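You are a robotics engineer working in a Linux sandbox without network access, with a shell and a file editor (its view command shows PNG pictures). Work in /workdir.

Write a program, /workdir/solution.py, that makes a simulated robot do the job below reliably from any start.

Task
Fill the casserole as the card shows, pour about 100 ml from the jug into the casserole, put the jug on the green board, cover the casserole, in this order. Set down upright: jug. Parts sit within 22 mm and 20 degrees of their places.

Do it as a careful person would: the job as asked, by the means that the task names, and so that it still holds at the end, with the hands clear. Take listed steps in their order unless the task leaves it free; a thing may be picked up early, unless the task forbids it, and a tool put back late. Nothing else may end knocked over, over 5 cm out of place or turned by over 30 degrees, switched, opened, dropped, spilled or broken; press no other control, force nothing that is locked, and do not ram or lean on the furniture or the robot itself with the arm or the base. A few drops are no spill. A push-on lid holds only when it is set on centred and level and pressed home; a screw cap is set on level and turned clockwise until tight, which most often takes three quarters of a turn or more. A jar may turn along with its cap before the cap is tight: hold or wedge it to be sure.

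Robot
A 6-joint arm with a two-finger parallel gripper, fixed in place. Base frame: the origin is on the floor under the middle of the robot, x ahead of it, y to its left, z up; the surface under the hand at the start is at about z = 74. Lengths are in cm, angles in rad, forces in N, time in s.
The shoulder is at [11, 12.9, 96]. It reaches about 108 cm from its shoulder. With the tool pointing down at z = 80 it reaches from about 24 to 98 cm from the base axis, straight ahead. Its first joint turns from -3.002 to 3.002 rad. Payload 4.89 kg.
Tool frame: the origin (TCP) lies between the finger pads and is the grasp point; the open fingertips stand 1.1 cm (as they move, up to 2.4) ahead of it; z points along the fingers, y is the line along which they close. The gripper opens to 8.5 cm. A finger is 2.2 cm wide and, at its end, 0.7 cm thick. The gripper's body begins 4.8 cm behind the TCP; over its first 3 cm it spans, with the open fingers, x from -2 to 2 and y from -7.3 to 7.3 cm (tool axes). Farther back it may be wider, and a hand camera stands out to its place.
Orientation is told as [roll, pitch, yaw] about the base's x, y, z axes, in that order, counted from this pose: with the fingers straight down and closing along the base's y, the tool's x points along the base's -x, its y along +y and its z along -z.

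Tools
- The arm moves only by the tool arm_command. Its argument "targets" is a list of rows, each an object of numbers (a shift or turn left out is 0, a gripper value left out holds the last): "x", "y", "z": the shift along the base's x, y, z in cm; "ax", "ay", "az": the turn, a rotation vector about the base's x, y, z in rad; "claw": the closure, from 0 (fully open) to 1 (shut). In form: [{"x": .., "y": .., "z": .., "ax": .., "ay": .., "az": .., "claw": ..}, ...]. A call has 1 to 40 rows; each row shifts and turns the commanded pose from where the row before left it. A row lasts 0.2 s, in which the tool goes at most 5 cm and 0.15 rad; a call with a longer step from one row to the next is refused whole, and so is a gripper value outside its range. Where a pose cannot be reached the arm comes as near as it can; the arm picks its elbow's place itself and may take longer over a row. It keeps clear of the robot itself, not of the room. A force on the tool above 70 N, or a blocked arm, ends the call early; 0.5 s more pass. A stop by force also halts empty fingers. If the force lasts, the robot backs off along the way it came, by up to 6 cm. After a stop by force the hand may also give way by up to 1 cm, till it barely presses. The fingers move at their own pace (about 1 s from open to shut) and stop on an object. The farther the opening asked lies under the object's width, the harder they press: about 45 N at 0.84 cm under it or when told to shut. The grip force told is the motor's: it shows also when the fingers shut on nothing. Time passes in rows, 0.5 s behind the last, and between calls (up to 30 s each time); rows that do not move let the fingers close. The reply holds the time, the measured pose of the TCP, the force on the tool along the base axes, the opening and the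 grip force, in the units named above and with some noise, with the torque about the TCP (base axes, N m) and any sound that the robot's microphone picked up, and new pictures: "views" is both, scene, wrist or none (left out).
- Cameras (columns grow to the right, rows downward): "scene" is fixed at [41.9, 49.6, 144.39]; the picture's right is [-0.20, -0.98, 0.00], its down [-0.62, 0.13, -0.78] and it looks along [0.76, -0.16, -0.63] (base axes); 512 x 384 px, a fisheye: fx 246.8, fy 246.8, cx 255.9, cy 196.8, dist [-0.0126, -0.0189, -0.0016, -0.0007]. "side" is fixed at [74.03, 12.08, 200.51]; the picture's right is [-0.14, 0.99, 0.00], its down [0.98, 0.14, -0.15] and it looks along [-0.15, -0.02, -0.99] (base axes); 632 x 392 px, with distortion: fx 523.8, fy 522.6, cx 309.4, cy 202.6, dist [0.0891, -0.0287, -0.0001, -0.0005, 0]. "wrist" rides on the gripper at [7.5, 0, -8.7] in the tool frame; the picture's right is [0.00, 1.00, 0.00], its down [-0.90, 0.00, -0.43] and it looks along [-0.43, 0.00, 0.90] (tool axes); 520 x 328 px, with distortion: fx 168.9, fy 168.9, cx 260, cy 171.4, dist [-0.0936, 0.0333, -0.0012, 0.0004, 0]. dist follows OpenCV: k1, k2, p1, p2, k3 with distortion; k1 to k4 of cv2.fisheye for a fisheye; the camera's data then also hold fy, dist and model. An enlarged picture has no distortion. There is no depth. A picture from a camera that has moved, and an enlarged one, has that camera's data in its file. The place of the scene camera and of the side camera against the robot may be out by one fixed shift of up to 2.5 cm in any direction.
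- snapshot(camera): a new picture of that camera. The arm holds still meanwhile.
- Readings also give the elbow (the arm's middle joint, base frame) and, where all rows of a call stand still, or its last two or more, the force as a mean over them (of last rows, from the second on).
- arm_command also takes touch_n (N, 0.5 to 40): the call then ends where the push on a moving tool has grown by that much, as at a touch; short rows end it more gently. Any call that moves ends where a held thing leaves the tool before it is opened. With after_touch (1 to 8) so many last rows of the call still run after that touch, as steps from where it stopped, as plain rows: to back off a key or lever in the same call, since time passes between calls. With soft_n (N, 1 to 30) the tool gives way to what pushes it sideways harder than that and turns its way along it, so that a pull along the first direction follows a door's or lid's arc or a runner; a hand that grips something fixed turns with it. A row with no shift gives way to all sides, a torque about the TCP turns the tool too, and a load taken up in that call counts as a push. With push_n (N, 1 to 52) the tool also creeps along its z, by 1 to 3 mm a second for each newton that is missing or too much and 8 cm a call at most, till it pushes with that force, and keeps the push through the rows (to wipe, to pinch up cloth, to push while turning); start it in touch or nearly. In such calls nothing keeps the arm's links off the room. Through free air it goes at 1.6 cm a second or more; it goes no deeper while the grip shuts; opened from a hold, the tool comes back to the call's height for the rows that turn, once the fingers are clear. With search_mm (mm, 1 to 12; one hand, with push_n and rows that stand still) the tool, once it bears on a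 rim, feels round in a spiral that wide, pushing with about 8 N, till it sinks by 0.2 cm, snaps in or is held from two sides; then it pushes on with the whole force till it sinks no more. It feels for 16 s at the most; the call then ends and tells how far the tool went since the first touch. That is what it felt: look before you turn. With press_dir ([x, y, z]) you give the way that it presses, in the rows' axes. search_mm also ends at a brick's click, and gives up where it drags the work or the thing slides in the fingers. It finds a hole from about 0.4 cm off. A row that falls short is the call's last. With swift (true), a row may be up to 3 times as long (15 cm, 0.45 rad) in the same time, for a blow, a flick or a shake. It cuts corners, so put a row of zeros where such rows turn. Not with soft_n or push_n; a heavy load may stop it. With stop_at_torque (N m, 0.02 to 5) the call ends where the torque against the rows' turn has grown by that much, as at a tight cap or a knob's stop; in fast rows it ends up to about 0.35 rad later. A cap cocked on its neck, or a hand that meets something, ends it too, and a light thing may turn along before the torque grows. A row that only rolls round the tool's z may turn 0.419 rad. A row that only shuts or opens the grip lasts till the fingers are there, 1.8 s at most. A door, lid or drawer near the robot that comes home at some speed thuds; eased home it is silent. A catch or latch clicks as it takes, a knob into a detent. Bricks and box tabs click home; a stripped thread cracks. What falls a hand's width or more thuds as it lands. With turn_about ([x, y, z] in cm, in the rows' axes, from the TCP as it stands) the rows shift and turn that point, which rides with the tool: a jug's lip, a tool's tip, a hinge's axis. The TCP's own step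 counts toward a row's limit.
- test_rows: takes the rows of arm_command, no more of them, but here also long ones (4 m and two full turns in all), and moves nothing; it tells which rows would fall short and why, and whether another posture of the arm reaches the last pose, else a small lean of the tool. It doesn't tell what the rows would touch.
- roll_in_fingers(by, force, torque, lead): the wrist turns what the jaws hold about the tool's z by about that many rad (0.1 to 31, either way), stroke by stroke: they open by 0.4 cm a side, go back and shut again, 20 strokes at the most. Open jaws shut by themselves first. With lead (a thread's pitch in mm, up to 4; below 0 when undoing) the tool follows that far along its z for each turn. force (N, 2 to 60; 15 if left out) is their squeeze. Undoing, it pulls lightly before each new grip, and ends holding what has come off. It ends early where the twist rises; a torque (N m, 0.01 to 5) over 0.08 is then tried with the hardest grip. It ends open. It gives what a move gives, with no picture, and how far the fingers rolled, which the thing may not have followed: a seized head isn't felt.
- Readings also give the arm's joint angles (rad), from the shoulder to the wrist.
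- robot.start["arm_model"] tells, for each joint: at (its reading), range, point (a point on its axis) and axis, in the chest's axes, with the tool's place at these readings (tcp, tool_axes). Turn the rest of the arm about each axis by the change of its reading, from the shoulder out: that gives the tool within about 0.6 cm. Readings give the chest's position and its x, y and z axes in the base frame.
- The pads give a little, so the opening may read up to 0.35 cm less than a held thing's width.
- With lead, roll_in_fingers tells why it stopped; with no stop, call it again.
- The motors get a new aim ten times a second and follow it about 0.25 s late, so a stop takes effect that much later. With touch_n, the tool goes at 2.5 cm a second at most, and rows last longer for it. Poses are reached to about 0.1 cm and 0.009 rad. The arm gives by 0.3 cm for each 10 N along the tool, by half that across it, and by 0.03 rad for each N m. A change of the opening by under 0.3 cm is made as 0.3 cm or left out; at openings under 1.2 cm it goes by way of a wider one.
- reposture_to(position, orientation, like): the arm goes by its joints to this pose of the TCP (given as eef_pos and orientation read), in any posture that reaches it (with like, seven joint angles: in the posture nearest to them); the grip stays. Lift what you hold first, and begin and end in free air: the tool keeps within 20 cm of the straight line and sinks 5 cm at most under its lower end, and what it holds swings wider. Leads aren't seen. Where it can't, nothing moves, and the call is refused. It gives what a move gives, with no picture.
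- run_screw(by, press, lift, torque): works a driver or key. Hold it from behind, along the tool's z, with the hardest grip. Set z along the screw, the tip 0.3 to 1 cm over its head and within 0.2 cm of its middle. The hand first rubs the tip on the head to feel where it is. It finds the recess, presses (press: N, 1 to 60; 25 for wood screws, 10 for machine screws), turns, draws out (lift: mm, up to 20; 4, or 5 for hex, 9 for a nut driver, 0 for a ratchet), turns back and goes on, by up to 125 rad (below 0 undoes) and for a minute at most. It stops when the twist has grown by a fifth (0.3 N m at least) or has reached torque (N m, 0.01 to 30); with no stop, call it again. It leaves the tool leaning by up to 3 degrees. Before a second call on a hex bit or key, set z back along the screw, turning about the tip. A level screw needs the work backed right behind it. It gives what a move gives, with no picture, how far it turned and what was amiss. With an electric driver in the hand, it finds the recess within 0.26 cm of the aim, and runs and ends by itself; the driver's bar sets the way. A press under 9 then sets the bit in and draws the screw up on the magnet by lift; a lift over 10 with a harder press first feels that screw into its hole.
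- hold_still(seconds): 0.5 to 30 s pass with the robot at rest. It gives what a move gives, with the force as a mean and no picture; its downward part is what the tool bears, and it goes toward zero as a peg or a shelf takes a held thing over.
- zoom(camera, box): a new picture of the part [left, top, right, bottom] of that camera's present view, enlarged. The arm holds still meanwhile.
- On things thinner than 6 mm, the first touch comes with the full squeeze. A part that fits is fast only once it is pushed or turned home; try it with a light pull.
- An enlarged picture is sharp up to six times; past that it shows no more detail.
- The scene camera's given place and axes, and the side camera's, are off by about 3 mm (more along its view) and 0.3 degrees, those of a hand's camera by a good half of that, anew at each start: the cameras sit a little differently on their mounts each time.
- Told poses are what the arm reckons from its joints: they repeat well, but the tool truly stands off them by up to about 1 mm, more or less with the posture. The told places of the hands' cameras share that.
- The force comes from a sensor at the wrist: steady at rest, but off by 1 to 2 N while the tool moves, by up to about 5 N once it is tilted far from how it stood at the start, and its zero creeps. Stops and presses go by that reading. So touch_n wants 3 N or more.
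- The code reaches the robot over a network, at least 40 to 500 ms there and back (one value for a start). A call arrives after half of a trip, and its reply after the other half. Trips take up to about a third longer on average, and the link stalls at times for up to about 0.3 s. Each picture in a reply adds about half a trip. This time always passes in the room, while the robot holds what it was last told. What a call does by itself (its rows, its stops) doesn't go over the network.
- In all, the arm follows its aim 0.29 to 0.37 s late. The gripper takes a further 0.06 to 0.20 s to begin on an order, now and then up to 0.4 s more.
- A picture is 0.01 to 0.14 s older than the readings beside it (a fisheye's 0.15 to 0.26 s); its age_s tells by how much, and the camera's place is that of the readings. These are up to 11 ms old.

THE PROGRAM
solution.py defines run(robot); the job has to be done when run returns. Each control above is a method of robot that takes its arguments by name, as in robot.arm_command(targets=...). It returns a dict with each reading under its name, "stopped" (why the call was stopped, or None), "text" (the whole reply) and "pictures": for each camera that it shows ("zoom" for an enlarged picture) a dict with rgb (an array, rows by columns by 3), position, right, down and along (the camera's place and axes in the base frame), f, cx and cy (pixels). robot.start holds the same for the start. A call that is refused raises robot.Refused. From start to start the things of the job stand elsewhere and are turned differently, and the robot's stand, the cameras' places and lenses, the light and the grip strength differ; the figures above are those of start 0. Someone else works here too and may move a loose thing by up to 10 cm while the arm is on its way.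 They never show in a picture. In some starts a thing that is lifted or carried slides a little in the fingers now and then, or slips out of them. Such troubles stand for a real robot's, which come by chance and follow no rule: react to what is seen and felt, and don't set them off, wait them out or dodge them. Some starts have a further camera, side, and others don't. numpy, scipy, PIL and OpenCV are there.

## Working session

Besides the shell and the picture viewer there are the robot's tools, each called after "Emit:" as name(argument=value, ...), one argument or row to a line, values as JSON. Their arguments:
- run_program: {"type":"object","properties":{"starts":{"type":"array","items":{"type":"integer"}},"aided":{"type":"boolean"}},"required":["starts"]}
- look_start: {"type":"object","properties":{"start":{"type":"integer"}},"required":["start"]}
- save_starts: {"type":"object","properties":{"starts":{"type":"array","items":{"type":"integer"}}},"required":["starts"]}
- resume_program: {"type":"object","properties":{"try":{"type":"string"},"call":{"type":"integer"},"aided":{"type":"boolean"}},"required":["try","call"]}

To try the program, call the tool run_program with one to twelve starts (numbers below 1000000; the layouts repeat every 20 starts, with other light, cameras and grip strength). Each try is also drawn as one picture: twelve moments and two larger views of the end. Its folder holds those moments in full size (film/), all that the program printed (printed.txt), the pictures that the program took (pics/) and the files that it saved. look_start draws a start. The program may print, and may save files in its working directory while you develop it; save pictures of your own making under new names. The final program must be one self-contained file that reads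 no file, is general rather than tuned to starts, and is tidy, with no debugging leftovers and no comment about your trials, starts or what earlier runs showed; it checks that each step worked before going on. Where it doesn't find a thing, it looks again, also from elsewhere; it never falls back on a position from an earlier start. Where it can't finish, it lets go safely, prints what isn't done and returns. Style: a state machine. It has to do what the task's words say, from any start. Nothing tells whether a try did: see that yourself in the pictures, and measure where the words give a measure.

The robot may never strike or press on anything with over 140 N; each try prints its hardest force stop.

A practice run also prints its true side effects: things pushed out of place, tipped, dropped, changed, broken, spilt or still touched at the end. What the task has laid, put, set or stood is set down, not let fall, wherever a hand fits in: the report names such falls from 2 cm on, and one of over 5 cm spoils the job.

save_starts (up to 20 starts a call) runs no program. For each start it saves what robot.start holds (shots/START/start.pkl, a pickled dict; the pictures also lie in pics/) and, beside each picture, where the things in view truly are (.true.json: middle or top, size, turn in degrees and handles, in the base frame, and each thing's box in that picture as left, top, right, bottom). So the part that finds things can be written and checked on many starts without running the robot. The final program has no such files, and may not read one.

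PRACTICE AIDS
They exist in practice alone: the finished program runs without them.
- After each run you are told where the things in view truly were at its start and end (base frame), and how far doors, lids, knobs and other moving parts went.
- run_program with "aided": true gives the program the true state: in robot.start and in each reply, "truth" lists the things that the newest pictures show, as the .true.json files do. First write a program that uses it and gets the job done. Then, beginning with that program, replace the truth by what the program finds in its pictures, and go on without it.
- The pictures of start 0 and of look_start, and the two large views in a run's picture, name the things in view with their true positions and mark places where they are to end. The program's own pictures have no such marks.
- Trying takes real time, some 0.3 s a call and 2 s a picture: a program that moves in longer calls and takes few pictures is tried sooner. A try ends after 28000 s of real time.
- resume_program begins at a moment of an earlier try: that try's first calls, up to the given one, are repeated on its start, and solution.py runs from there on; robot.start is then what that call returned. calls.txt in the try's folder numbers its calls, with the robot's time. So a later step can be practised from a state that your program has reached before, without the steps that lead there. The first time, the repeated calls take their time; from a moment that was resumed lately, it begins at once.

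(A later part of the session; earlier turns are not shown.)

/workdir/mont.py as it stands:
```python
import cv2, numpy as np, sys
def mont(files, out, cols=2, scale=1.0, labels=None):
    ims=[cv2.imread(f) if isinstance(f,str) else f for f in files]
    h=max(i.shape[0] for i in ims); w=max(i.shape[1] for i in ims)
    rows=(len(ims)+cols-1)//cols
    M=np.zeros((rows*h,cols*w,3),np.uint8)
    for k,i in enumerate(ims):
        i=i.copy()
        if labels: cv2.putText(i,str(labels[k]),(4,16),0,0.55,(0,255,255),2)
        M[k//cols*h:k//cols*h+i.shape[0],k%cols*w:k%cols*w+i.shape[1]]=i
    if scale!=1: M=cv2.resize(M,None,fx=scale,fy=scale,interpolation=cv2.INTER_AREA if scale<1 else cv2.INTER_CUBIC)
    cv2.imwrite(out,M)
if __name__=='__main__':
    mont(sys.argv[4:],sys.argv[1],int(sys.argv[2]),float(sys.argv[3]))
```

View /workdir/v/side0.png

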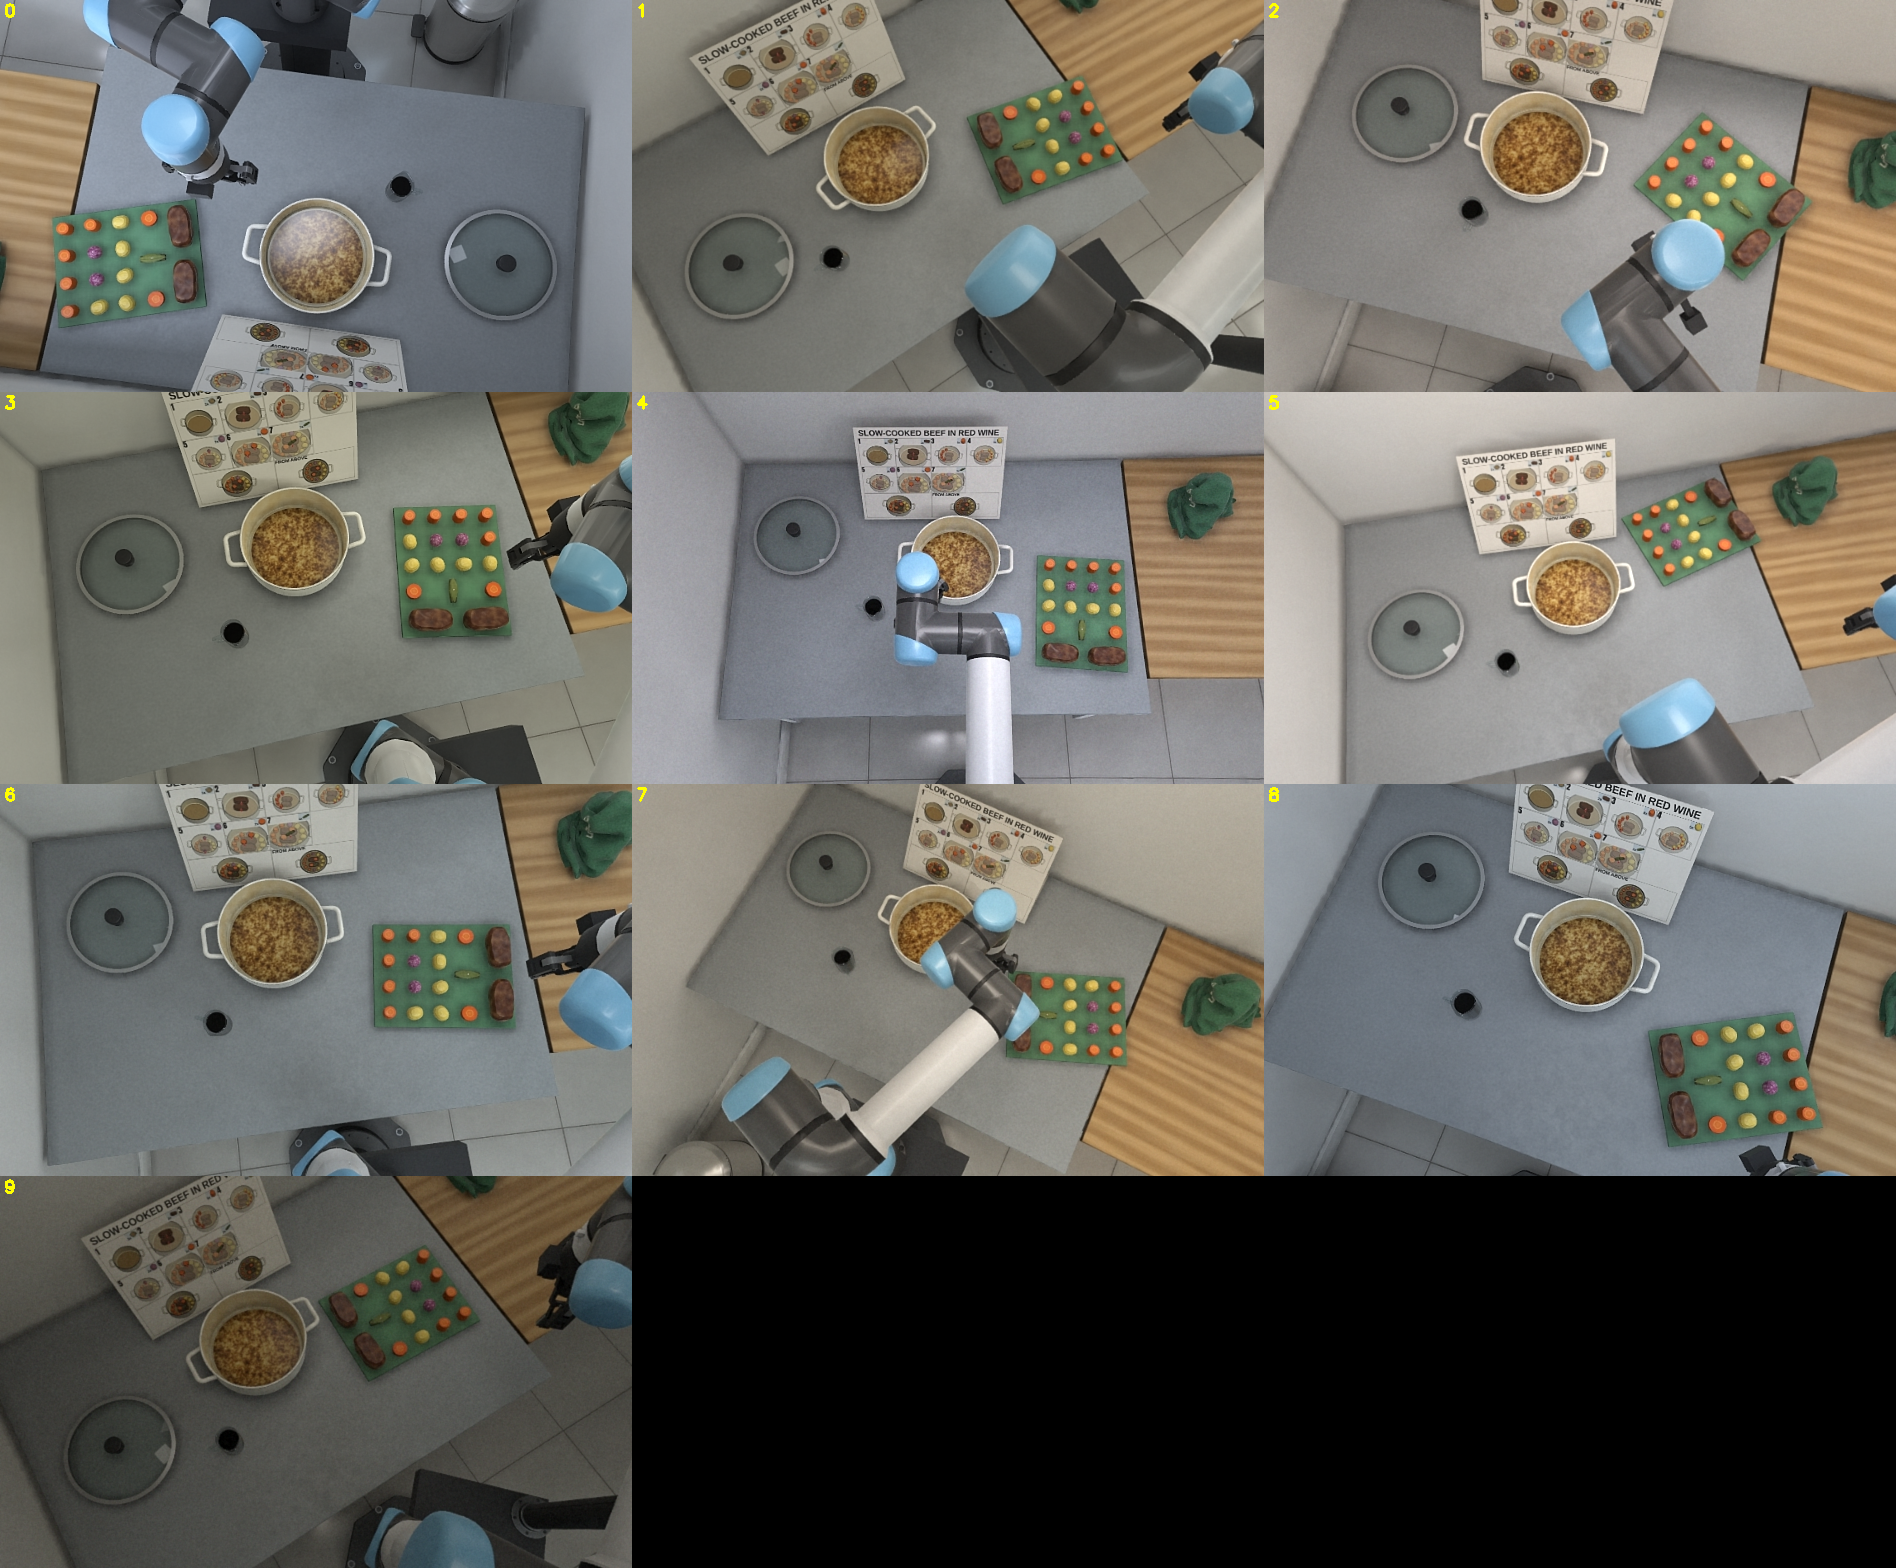

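View /workdir/v/scene0.png

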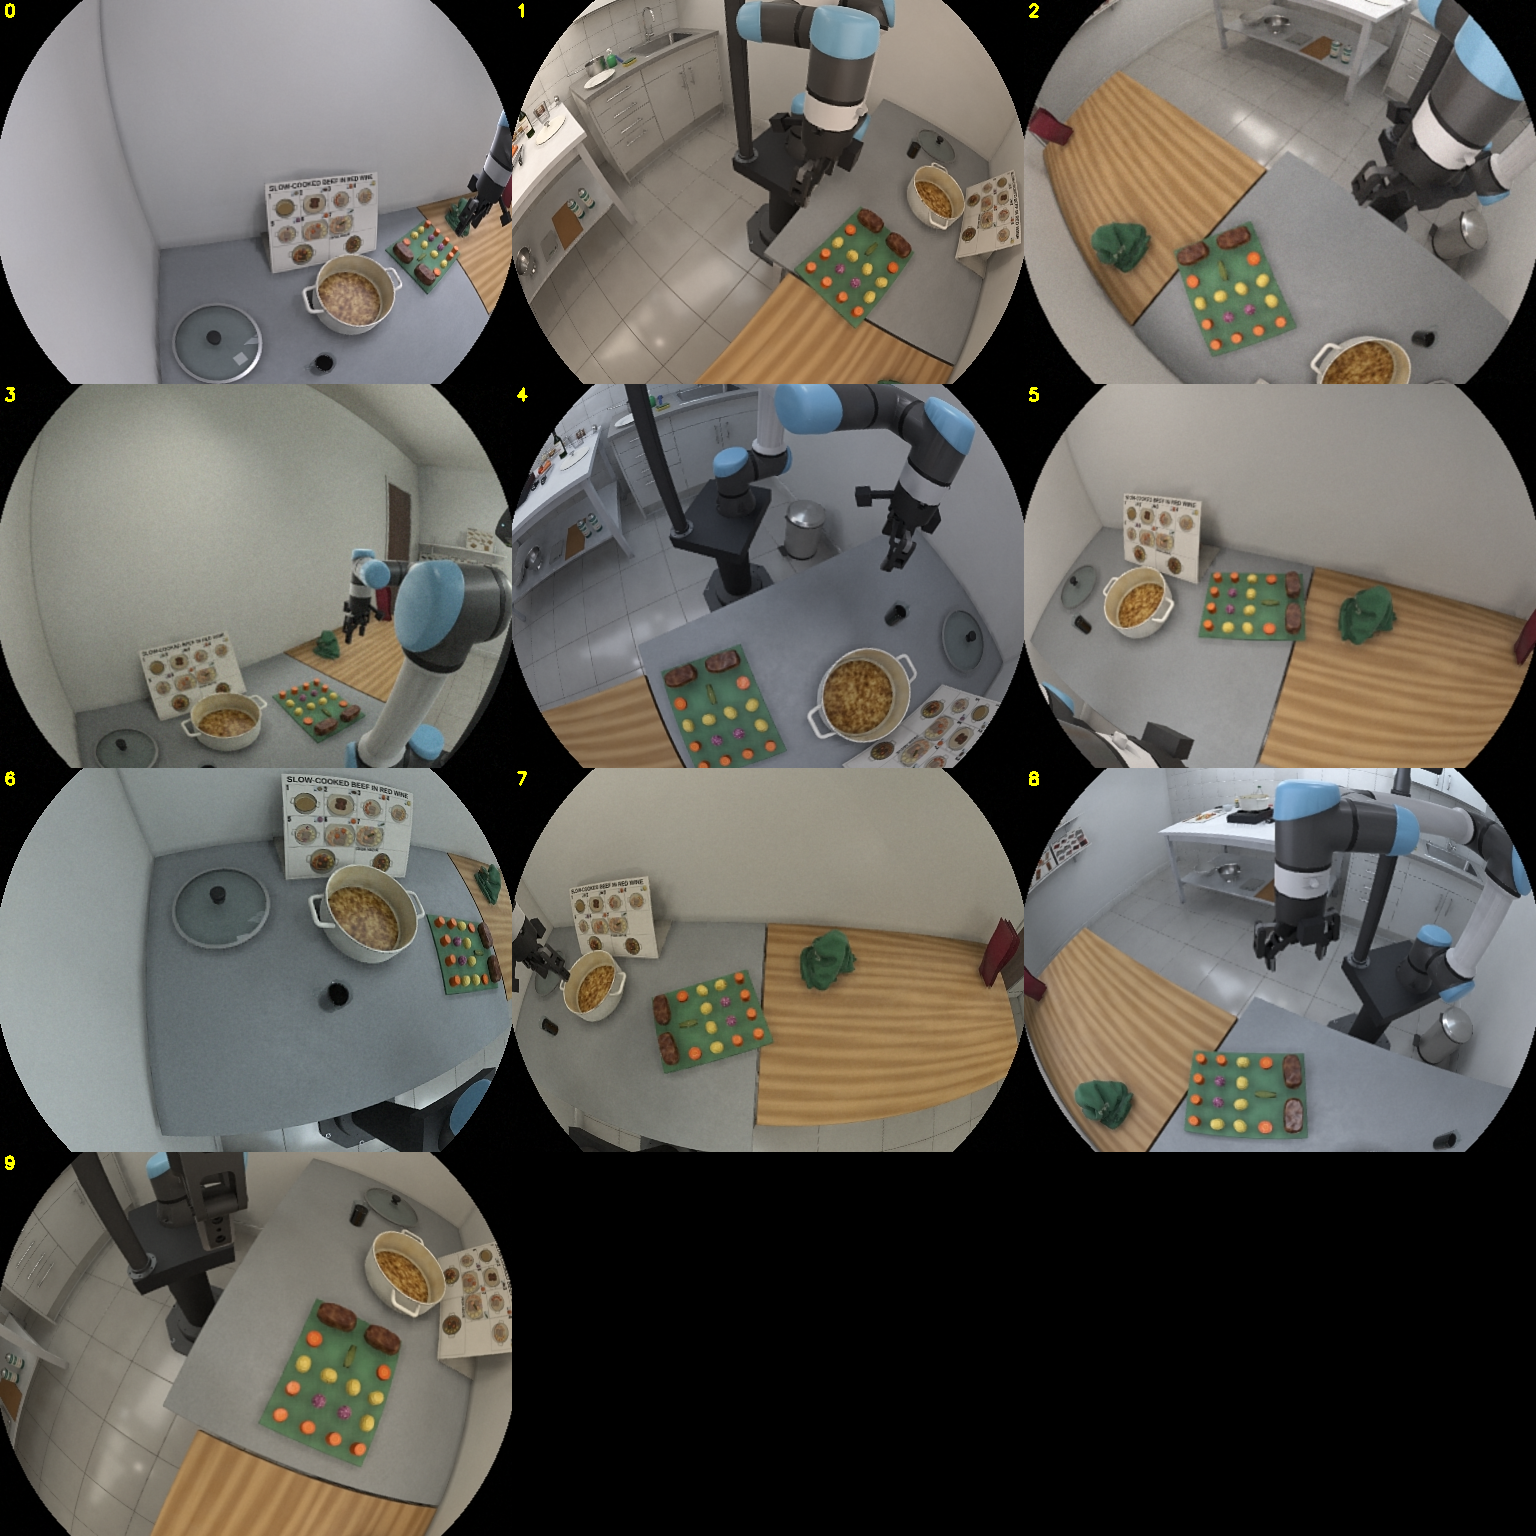

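View /workdir/v/side1.png

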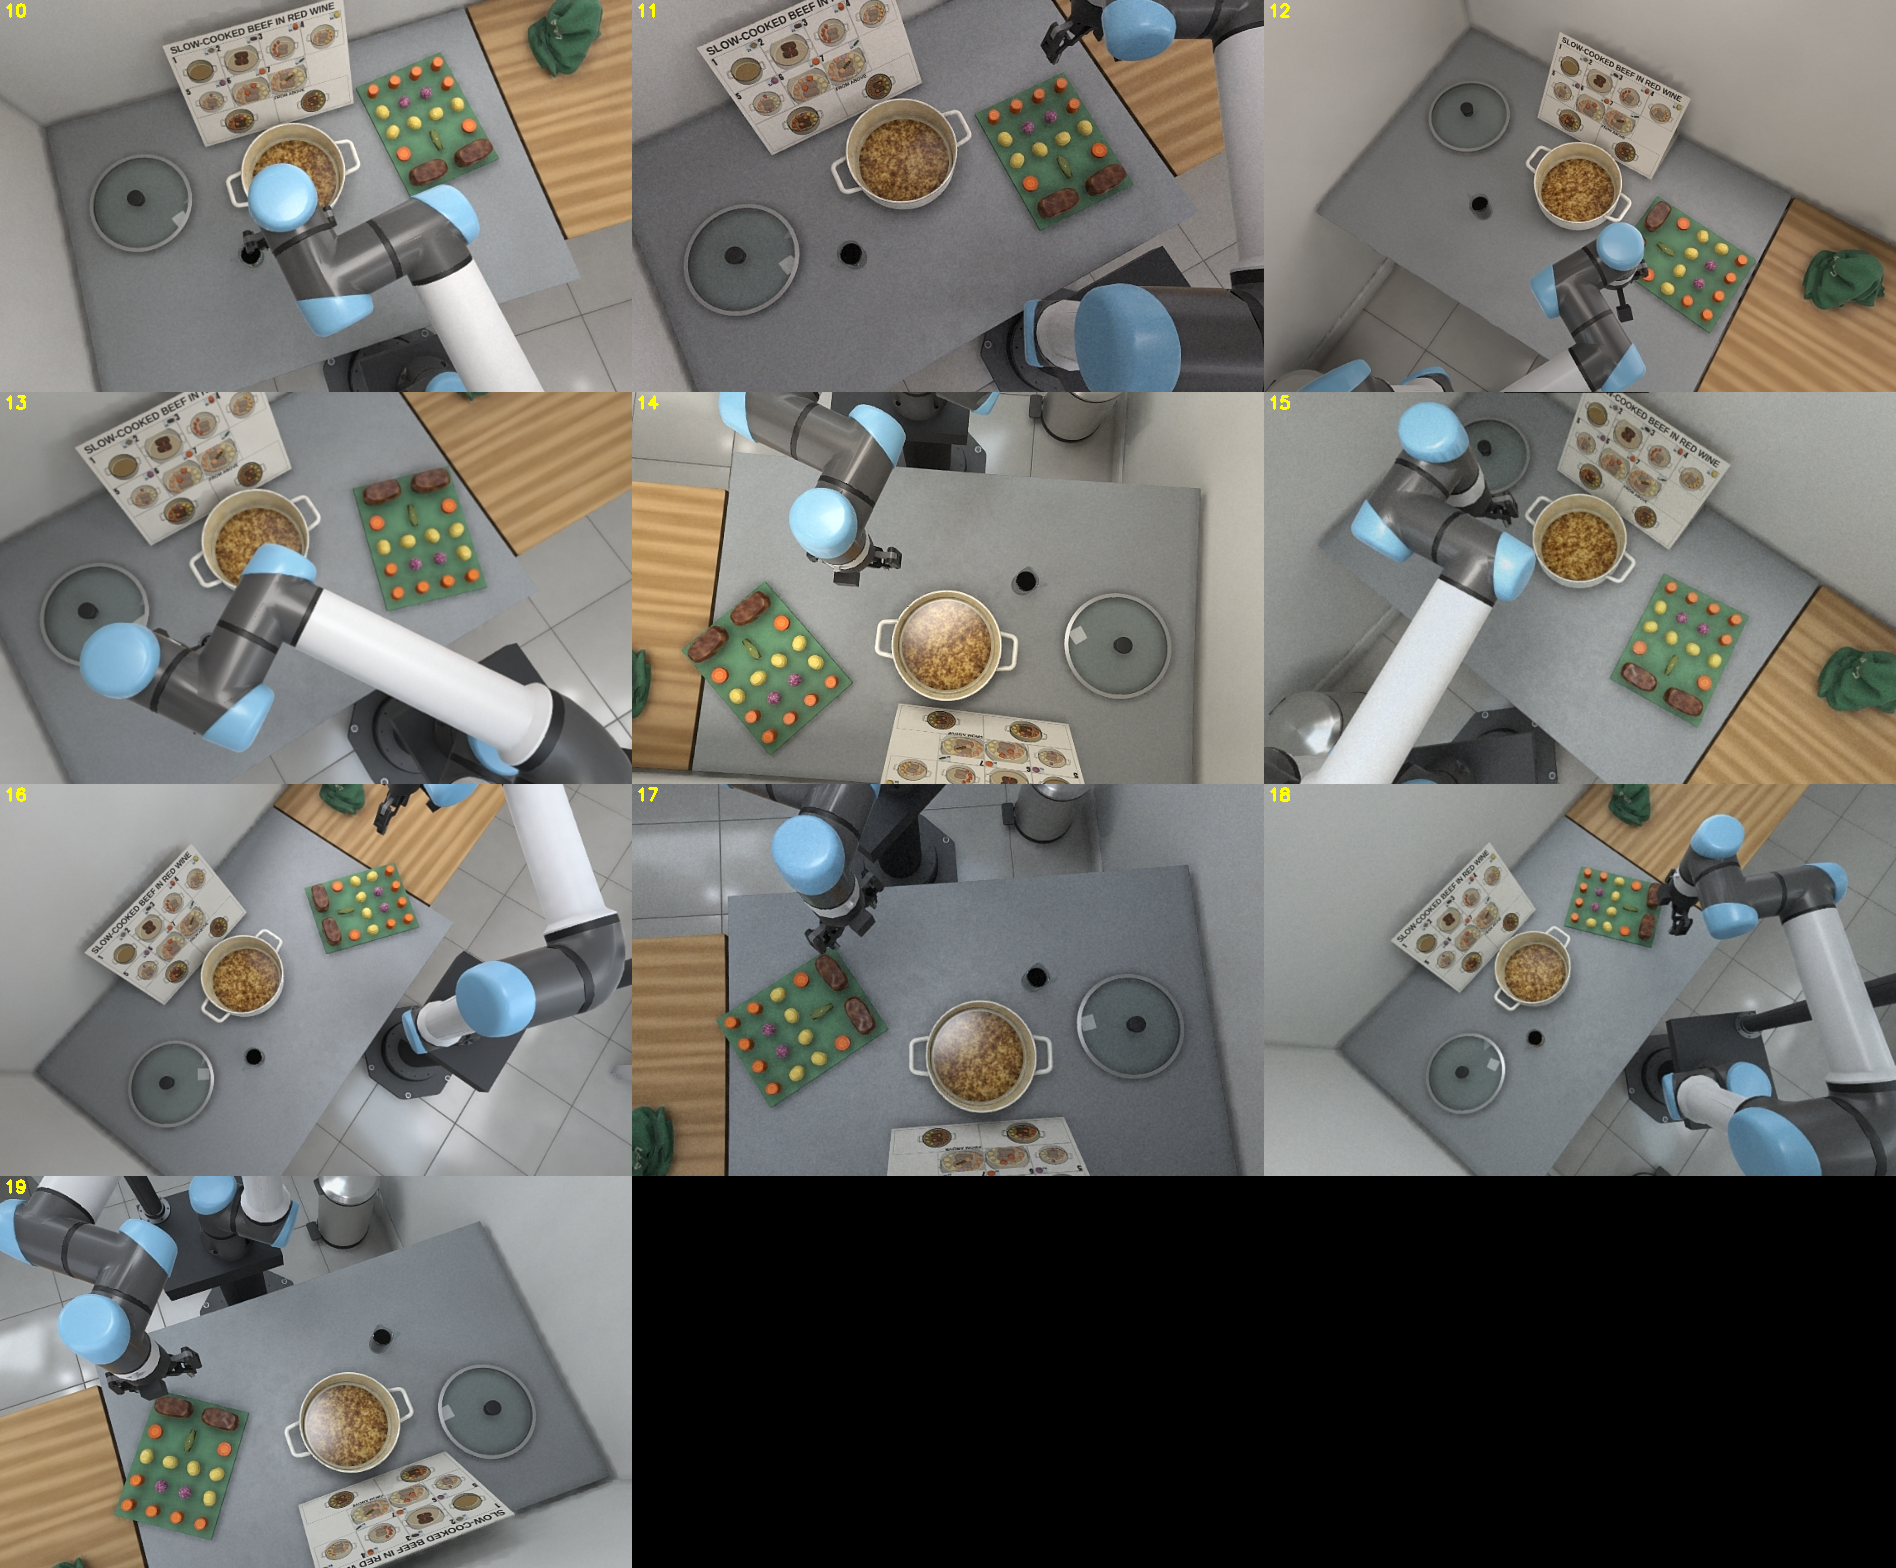

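```bash
cd /workdir; python3 -c "
import pickle,json,glob,collections
names=collections.Counter()
for i in range(20):
    d=pickle.load(open(f'shots/{i}/start.pkl','rb'))
    th={}
    for f in glob.glob(f'shots/{i}/pics/*.true.json'):
        for t in json.load(open(f))['things']:
            th[(t['name'],tuple(t['centre']))]=t
    s=''
    for (n,c),t in th.items():
        names[(n,tuple(t['size']))]+=1
        if n in('casserole','seared beef joint') or 'jug' in n or 'lid' in n or 'board' in n or 'card' in n: s+=f' {n[:6]} {c} {t[\"yaw\"]}'
    print(i,d['eef_pos'],d['orientation'],d['chest position'],d['joint angles'],list(d['pictures']),'\n     ',s)
print(names)
"
```

```text
0 [59.57, -6.34, 112.85] [0.0, 0.0, 0.002] [-0.01, 0.01, 95.99] [-0.37, 0.073, 0.0, 1.532, 1.604, 1.571, -0.372] ['scene', 'wrist', 'side'] 
       casser (69.1, 12.6, 78.3) -93.0 seared (66.6, -20.4, 76.7) 19.0 seared (79.1, -16.9, 76.7) 13.0
1 [28.16, -37.83, 110.85] [0.0, 0.0, 0.0] [0.01, -0.01, 96.0] [-1.353, -0.175, 0.0, 1.817, 1.642, 1.571, -1.351] ['scene', 'wrist', 'side'] 
       casser (62.4, 13.7, 78.3) -81.0 seared (41.8, -12.8, 76.7) -8.0 seared (54.5, -15.4, 76.7) -14.0
2 [26.12, -46.54, 112.76] [0.0, 0.0, 0.0] [-0.0, 0.0, 95.99] [-1.429, -0.007, 0.0, 1.616, 1.609, 1.571, -1.429] ['scene', 'wrist', 'side'] 
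       casser (66.0, -45.1, 78.3) -134.0 seared (23.8, -88.5, 76.7) 110.0 seared (20.1, -76.0, 76.7) 104.0
3 [45.02, -20.79, 111.03] [0.0, 0.002, 0.002] [-0.0, -0.01, 95.98] [-0.798, -0.164, 0.0, 1.803, 1.639, 1.573, -0.798] ['scene', 'wrist', 'side'] 
       casser (68.6, 18.2, 78.3) -92.0 seared (40.9, -22.3, 76.7) 82.0 seared (43.3, -9.6, 76.7) 77.0
4 [52.64, -30.48, 110.44] [0.0, 0.0, 0.0] [0.01, 0.01, 95.99] [-0.82, 0.119, 0.0, 1.543, 1.662, 1.571, -0.822] ['scene', 'wrist', 'side'] 
       casser (63.5, -53.6, 78.3) -138.0 seared (13.4, -63.2, 76.7) 44.0 seared (23.3, -54.8, 76.7) 38.0
5 [33.96, -42.14, 113.45] [0.0, 0.0, 0.0] [0.01, -0.0, 96.02] [-1.253, -0.009, 0.0, 1.6, 1.592, 1.571, -1.253] ['scene', 'wrist', 'side'] 
       casser (67.1, 8.9, 78.3) -93.0 seared (90.8, -41.6, 76.7) -162.0 seared (78.2, -45.0, 76.7) -167.0
6 [47.33, -30.0, 120.29] [0.0, 0.0, 0.0] [-0.01, -0.02, 96.0] [-0.894, 0.014, 0.0, 1.405, 1.417, 1.571, -0.894] ['scene', 'wrist', 'side'] 
       casser (70.2, 15.5, 78.3) -89.0 seared (60.3, -38.6, 76.7) 175.0 seared (47.4, -36.9, 76.7) 170.0
7 [55.87, -4.52, 112.38] [0.0, 0.002, 0.0] [0.01, -0.0, 96.01] [-0.361, -0.021, 0.0, 1.641, 1.618, 1.571, -0.361] ['scene', 'wrist', 'side'] 
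       casser (69.7, 15.0, 78.3) -88.0 seared (52.6, -20.9, 76.7) 25.0 seared (64.7, -16.0, 76.7) 20.0
8 [11.48, -51.51, 112.44] [0.0, 0.0, -0.002] [-0.01, -0.0, 96.0] [-1.726, 0.021, 0.0, 1.597, 1.618, 1.571, -1.724] ['scene', 'wrist', 'side'] 
       casser (62.4, -50.6, 78.3) -137.0 seared (21.1, -53.9, 76.7) -15.0 seared (33.5, -57.9, 76.7) -20.0
9 [7.58, -48.64, 116.94] [0.0, 0.0, 0.0] [0.0, -0.01, 95.99] [-1.817, -0.054, 0.0, 1.555, 1.501, 1.571, -1.817] ['scene', 'wrist', 'side'] 
       casser (61.6, -42.9, 78.3) -138.0 seared (33.2, -48.3, 76.7) -44.0 seared (42.1, -57.8, 76.7) -49.0
10 [43.02, 19.81, 119.7] [0.0, 0.0, -0.003] [0.01, -0.0, 96.0] [0.166, -0.211, 0.0, 1.62, 1.408, 1.571, 0.169] ['scene', 'wrist', 'side'] 
       casser (64.4, 14.3, 78.3) -89.0 seared (56.6, -32.3, 76.7) 100.0 seared (55.2, -19.4, 76.7) 94.0
11 [54.65, -12.27, 114.33] [0.002, 0.0, 0.002] [-0.01, 0.0, 95.98] [-0.518, -0.021, 0.0, 1.59, 1.569, 1.569, -0.52] ['scene', 'wrist', 'side'] 
       casser (64.0, 19.6, 78.3) -93.0 seared (35.7, -20.4, 76.7) 91.0 seared (36.1, -7.5, 76.7) 86.0
12 [32.54, -40.14, 116.48] [0.001, 0.0, 0.0] [0.01, 0.0, 96.0] [-1.269, -0.07, 0.0, 1.581, 1.513, 1.571, -1.269] ['scene', 'wrist', 'side'] 
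       casser (70.5, -42.7, 78.3) -138.0 seared (47.8, -53.7, 76.7) -47.0 seared (56.3, -63.6, 76.7) -52.0
13 [44.0, 40.94, 116.48] [0.0, 0.0, 0.002] [-0.01, -0.01, 96.0] [0.579, 0.12, 0.0, 1.388, 1.508, 1.571, 0.579] ['scene', 'wrist', 'side'] 
       casser (69.2, 18.7, 78.3) -89.0 seared (65.3, -16.1, 76.7) -104.0 seared (61.5, -28.5, 76.7) -109.0
14 [55.88, -4.33, 116.63] [0.0, 0.0, 0.0] [-0.01, -0.02, 96.0] [-0.358, -0.021, 0.0, 1.532, 1.51, 1.571, -0.358] ['scene', 'wrist', 'side'] 
       casser (68.7, 12.0, 78.3) -92.0 seared (73.1, -45.7, 76.7) 139.0 seared (63.7, -36.7, 76.7) 134.0
15 [57.61, -19.76, 117.09] [0.0, 0.0, 0.0] [0.03, -0.0, 95.99] [-0.611, 0.106, 0.0, 1.388, 1.494, 1.571, -0.611] ['scene', 'wrist', 'side'] 
       casser (66.0, -39.9, 78.3) -134.0 seared (19.1, -61.5, 76.7) 58.0 seared (26.6, -50.9, 76.7) 52.0
16 [52.7, -19.09, 120.41] [0.0, 0.0, 0.0] [0.02, 0.0, 95.99] [-0.656, -0.002, 0.0, 1.415, 1.414, 1.571, -0.656] ['scene', 'wrist', 'side'] 
       casser (69.3, 27.4, 78.3) -89.0 seared (55.7, -3.0, 76.7) -34.0 seared (66.0, -10.8, 76.7) -39.0
17 [37.57, -41.62, 118.78] [-0.002, 0.0, 0.0] [-0.01, 0.01, 96.01] [-1.182, 0.037, 0.0, 1.419, 1.457, 1.573, -1.182] ['scene', 'wrist', 'side'] 
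       casser (70.1, -42.1, 78.3) -138.0 seared (28.9, -50.5, 76.7) -12.0 seared (41.5, -53.8, 76.7) -17.0
18 [22.58, -43.45, 115.71] [0.0, 0.0, 0.0] [-0.0, 0.0, 96.01] [-1.499, -0.11, 0.0, 1.637, 1.529, 1.571, -1.499] ['scene', 'wrist', 'side'] 
       casser (60.8, -44.2, 78.3) -133.0 seared (13.4, -68.8, 76.7) 72.0 seared (18.1, -56.7, 76.7) 67.0
19 [52.37, -19.98, 117.23] [0.0, 0.0, 0.0] [-0.0, -0.01, 96.0] [-0.675, -0.009, 0.0, 1.504, 1.496, 1.571, -0.675] ['scene', 'wrist', 'side'] 
       casser (67.8, 13.3, 78.3) -90.0 seared (47.5, -29.1, 76.7) 59.0 seared (54.9, -18.3, 76.7) 53.0
Counter({('carrot chunk', (3.0, 2.9, 2.8)): 100, ('potato half', (3.8, 3.2, 2.5)): 100, ('seared beef joint', (10.0, 5.0, 3.8)): 40, ('peeled shallot', (3.1, 3.1, 3.3)): 40, ('casserole', (34.4, 26.0, 8.5)): 20, ('carrot round', (3.7, 3.6, 1.2)): 20})
```

```bash
cd /workdir; cat > solution.py <<'E'
import numpy as np, cv2
def run(robot):
    print(robot.start.get('truth'))
    print([m for m in dir(robot) if not m.startswith('_')])
    for box in ([215,25,385,135],[220,35,300,85],[295,35,380,85],[220,70,300,130],[280,70,380,130],[225,195,260,235],[115,100,215,190],[400,160,500,290]):
        r=robot.zoom(camera='side',box=box)
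        p=r['pictures']['zoom']
        print(r['text'],{k:(v if k!='rgb' else v.shape) for k,v in p.items()})
E
```

```text
(no output)
```

Emit:
run_program(
  starts=[4],
  aided=true,
)

```text
start 4: the program ran to its end; ended at 2 s after 8 calls; force stops 0; side effects: none; picture: runs/002_start4/film.png
truly, at the start (base frame, cm): casserole middle [63.5, -53.6, 78.3], turned -138.0 degrees; seared beef joint middle [13.4, -63.2, 76.7], turned 44.0 degrees; seared beef joint middle [23.3, -54.8, 76.7], turned 38.0 degrees; carrot chunk middle [28.4, -85.6, 76.2], turned 97.0 degrees; carrot chunk middle [33.2, -81.4, 76.2], turned 44.0 degrees; carrot chunk middle [38.1, -77.3, 76.2], turned -176.0 degrees; carrot chunk middle [43.0, -73.2, 76.2], turned 93.0 degrees; carrot chunk middle [24.3, -80.8, 76.2], turned 86.0 degrees; potato half middle [20.2, -76.0, 76.0], turned 132.0 degrees; potato half middle [25.1, -71.8, 76.0], turned -138.0 degrees; potato half middle [29.9, -67.7, 76.0], turned 156.0 degrees; potato half middle [34.8, -63.6, 76.0], turned 76.0 degrees; potato half middle [38.9, -68.4, 76.0], turned 147.0 degrees; peeled shallot middle [29.2, -76.6, 76.4], turned 47.0 degrees; peeled shallot middle [34.0, -72.5, 76.4], turned 128.0 degrees; carrot round middle [15.9, -70.9, 75.4], turned 154.0 degrees
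truly, at the end (base frame, cm): casserole middle [63.5, -53.6, 78.3], turned -138.0 degrees; seared beef joint middle [13.4, -63.2, 76.7], turned 44.0 degrees; seared beef joint middle [23.3, -54.8, 76.7], turned 38.0 degrees; carrot chunk middle [28.4, -85.6, 76.2], turned 97.0 degrees; carrot chunk middle [33.2, -81.4, 76.2], turned 44.0 degrees; carrot chunk middle [38.1, -77.3, 76.2], turned -176.0 degrees; carrot chunk middle [43.0, -73.2, 76.2], turned 93.0 degrees; carrot chunk middle [24.3, -80.8, 76.2], turned 86.0 degrees; potato half middle [20.2, -76.0, 76.0], turned 132.0 degrees; potato half middle [25.1, -71.8, 76.0], turned -138.0 degrees; potato half middle [29.9, -67.7, 76.0], turned 156.0 degrees; potato half middle [34.8, -63.6, 76.0], turned 76.0 degrees; potato half middle [38.9, -68.4, 76.0], turned 147.0 degrees; peeled shallot middle [29.2, -76.6, 76.4], turned 47.0 degrees; peeled shallot middle [34.0, -72.5, 76.4], turned 128.0 degrees; carrot round middle [15.9, -70.9, 75.4], turned 154.0 degrees
yaw': 154.0, 'tilt': 0, 'foot_top_z': [74.8, 76.0]}]
['Refused', 'start']
3.58 times; it has an f, cx and cy of its own {'position': array([ 28.84, -12.27, 225.96]), 'right': array([-0.7161, -0.698 ,  0.    ]), 'down': array([-0.6686,  0.6859, -0.2873]), 'along': array([ 0.2005, -0.2057, -0.9579]), 'f': 1898.8, 'cx': 349.2, 'cy': 630.5, 'age_s': 0.042, 'rgb': (389, 632, 3)}
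7.88 times; it has an f, cx and cy of its own {'position': array([ 28.84, -12.27, 225.96]), 'right': array([-0.7161, -0.698 ,  0.    ]), 'down': array([-0.6686,  0.6859, -0.2873]), 'along': array([ 0.2005, -0.2057, -0.9579]), 'f': 4183.6, 'cx': 702.4, 'cy': 1312.3, 'age_s': 0.052, 'rgb': (389, 632, 3)}
7.47 times; it has an f, cx and cy of its own {'position': array([ 28.84, -12.27, 225.96]), 'right': array([-0.7161, -0.698 ,  0.    ]), 'down': array([-0.6686,  0.6859, -0.2873]), 'along': array([ 0.2005, -0.2057, -0.9579]), 'f': 3966.8, 'cx': 107.0, 'cy': 1254.6, 'age_s': 0.062, 'rgb': (389, 632, 3)}
6.52 times; it has an f, cx and cy of its own {'position': array([ 28.84, -12.27, 225.96]), 'right': array([-0.7161, -0.698 ,  0.    ]), 'down': array([-0.6686,  0.6859, -0.2873]), 'along': array([ 0.2005, -0.2057, -0.9579]), 'f': 3462.3, 'cx': 636.5, 'cy': 862.0, 'age_s': 0.072, 'rgb': (389, 632, 3)}
6.34 times; it has an f, cx and cy of its own {'position': array([ 28.84, -12.27, 225.96]), 'right': array([-0.7161, -0.698 ,  0.    ]), 'down': array([-0.6686,  0.6859, -0.2873]), 'along': array([ 0.2005, -0.2057, -0.9579]), 'f': 3364.0, 'cx': 185.7, 'cy': 843.3, 'age_s': 0.082, 'rgb': (389, 632, 3)}
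9.73 times; it has an f, cx and cy of its own {'position': array([ 28.84, -12.27, 225.96]), 'right': array([-0.7161, -0.698 ,  0.    ]), 'down': array([-0.6686,  0.6859, -0.2873]), 'along': array([ 0.2005, -0.2057, -0.9579]), 'f': 5164.9, 'cx': 965.3, 'cy': 73.6, 'age_s': 0.092, 'rgb': (389, 632, 3)}
4.34 times; it has an f, cx and cy of its own {'position': array([ 28.84, -12.27, 225.96]), 'right': array([-0.7161, -0.698 ,  0.    ]), 'down': array([-0.6686,  0.6859, -0.2873]), 'along': array([ 0.2005, -0.2057, -0.9579]), 'f': 2305.0, 'cx': 936.6, 'cy': 443.7, 'age_s': 0.045, 'rgb': (389, 632, 3)}
3.00 times; it has an f, cx and cy of its own {'position': array([ 28.84, -12.27, 225.96]), 'right': array([-0.7161, -0.698 ,  0.    ]), 'down': array([-0.6686,  0.6859, -0.2873]), 'along': array([ 0.2005, -0.2057, -0.9579]), 'f': 1592.8, 'cx': -102.4, 'cy': 127.7, 'age_s': 0.045, 'rgb': (389, 632, 3)}
```

```bash
cd /workdir; ls -R runs/002_start4 | head -60; head -c 3000 runs/002_start4/printed.txt; cat runs/002_start4/calls.txt; python3 -c "
from mont import *
import glob
f=sorted(glob.glob('runs/002_start4/pics/*zoom*.png'));print(f)
mont(f,'v/a.png',2,1.3)"
```

```text
runs/002_start4:
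calls.txt
film
film.png
pics
printed.txt
solution.py

runs/002_start4/film:
00_0s.png
01_0s.png
02_0s.png
03_0s.png
04_0s.png
05_0s.png
06_2s.png
07_2s.png
08_2s.png
09_2s.png
10_2s.png
11_2s.png

runs/002_start4/pics:
000_scene.json
000_scene.png
000_side.json
000_side.png
000_wrist.json
000_wrist.png
001_zoom.json
001_zoom.png
002_zoom.json
002_zoom.png
003_zoom.json
003_zoom.png
004_zoom.json
004_zoom.png
005_zoom.json
005_zoom.png
006_zoom.json
006_zoom.png
007_zoom.json
007_zoom.png
008_zoom.json
008_zoom.png
[{'name': 'casserole', 'centre': [63.5, -53.6, 78.3], 'size': [34.4, 26.0, 8.5], 'yaw': -138.0, 'tilt': 0, 'foot_top_z': [74.0, 82.5]}, {'name': 'seared beef joint', 'centre': [13.4, -63.2, 76.7], 'size': [10.0, 5.0, 3.8], 'yaw': 44.0, 'tilt': 0, 'foot_top_z': [74.8, 78.6]}, {'name': 'seared beef joint', 'centre': [23.3, -54.8, 76.7], 'size': [10.0, 5.0, 3.8], 'yaw': 38.0, 'tilt': 0, 'foot_top_z': [74.8, 78.6]}, {'name': 'carrot chunk', 'centre': [28.4, -85.6, 76.2], 'size': [3.0, 2.9, 2.8], 'yaw': 97.0, 'tilt': 0, 'foot_top_z': [74.8, 77.6]}, {'name': 'carrot chunk', 'centre': [33.2, -81.4, 76.2], 'size': [3.0, 2.9, 2.8], 'yaw': 44.0, 'tilt': 0, 'foot_top_z': [74.8, 77.6]}, {'name': 'carrot chunk', 'centre': [38.1, -77.3, 76.2], 'size': [3.0, 2.9, 2.8], 'yaw': -176.0, 'tilt': 0, 'foot_top_z': [74.8, 77.6]}, {'name': 'carrot chunk', 'centre': [43.0, -73.2, 76.2], 'size': [3.0, 2.9, 2.8], 'yaw': 93.0, 'tilt': 0, 'foot_top_z': [74.8, 77.6]}, {'name': 'carrot chunk', 'centre': [24.3, -80.8, 76.2], 'size': [3.0, 2.9, 2.8], 'yaw': 86.0, 'tilt': 0, 'foot_top_z': [74.8, 77.6]}, {'name': 'potato half', 'centre': [20.2, -76.0, 76.0], 'size': [3.8, 3.2, 2.5], 'yaw': 132.0, 'tilt': 0, 'foot_top_z': [74.8, 77.3]}, {'name': 'potato half', 'centre': [25.1, -71.8, 76.0], 'size':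 [3.8, 3.2, 2.5], 'yaw': -138.0, 'tilt': 0, 'foot_top_z': [74.8, 77.3]}, {'name': 'potato half', 'centre': [29.9, -67.7, 76.0], 'size': [3.8, 3.2, 2.5], 'yaw': 156.0, 'tilt': 0, 'foot_top_z': [74.8, 77.3]}, {'name': 'potato half', 'centre': [34.8, -63.6, 76.0], 'size': [3.8, 3.2, 2.5], 'yaw': 76.0, 'tilt': 0, 'foot_top_z': [74.8, 77.3]}, {'name': 'potato half', 'centre': [38.9, -68.4, 76.0], 'size': [3.8, 3.2, 2.5], 'yaw': 147.0, 'tilt': 0, 'foot_top_z': [74.8, 77.3]}, {'name': 'peeled shallot', 'centre': [29.2, -76.6, 76.4], 'size': [3.1, 3.1, 3.3], 'yaw': 47.0, 'tilt': 0, 'foot_top_z': [74.8, 78.1]}, {'name': 'peeled shallot', 'centre': [34.0, -72.5, 76.4], 'size': [3.1, 3.1, 3.3], 'yaw': 128.0, 'tilt': 0, 'foot_top_z': [74.8, 78.1]}, {'name': 'carrot round', 'centre': [15.9, -70.9, 75.4], 'size': [3.7, 3.6, 1.2], 'yaw': 154.0, 'tilt': 0, 'foot_top_z': [74.8, 76.0]}]
['Refused', 'start']
3.58 times; it has an f, cx and cy of its own {'position': array([ 28.84, -12.27, 225.96]), 'right': array([-0.7161, -0.698 ,  0.    ]), 'down': array([-0.6686,  0.6859, -0.2873]), 'along': array([ 0.2005, -0.2057, -0.9579]), 'f': 1898.8, 'cx': 349.2, 'cy': 630.5, 'age_s': 0.042, 'rgb': (389, 632, 3)}
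7.88 times; it has an f, cx and cy of its own {'position': array([ 28.84, -12.27, 225.96]), 'right': array([-0.7161, -0.698 ,  0.    ]), 'down': array([-0.6686,  0.6859, -0.2873]), 'along': array([ 0.2005, -0.2057, -0.9579]), 'f': 4183.6, 'cx': 702.4, 'cy': 1312.3, 'age_s': 0.052, 'rgb': (389, 632, 3)}
7.47 times; it has an f, cx and cy of its own {'position': array([ 28.84, -12.27, 225.96]), 'right': array([-0.7161, -0.698 ,  0.    ]), 'down': array([-0.6686,  0.6859, -0.2873]), 'along': array([ 0.2005, 1 0.1 s zoom
2 0.3 s zoom
3 0.5 s zoom
4 0.7 s zoom
5 0.9 s zoom
6 1.2 s zoom
7 1.4 s zoom
8 1.6 s zoom
['runs/002_start4/pics/001_zoom.png', 'runs/002_start4/pics/002_zoom.png', 'runs/002_start4/pics/003_zoom.png', 'runs/002_start4/pics/004_zoom.png', 'runs/002_start4/pics/005_zoom.png', 'runs/002_start4/pics/006_zoom.png', 'runs/002_start4/pics/007_zoom.png', 'runs/002_start4/pics/008_zoom.png']
```

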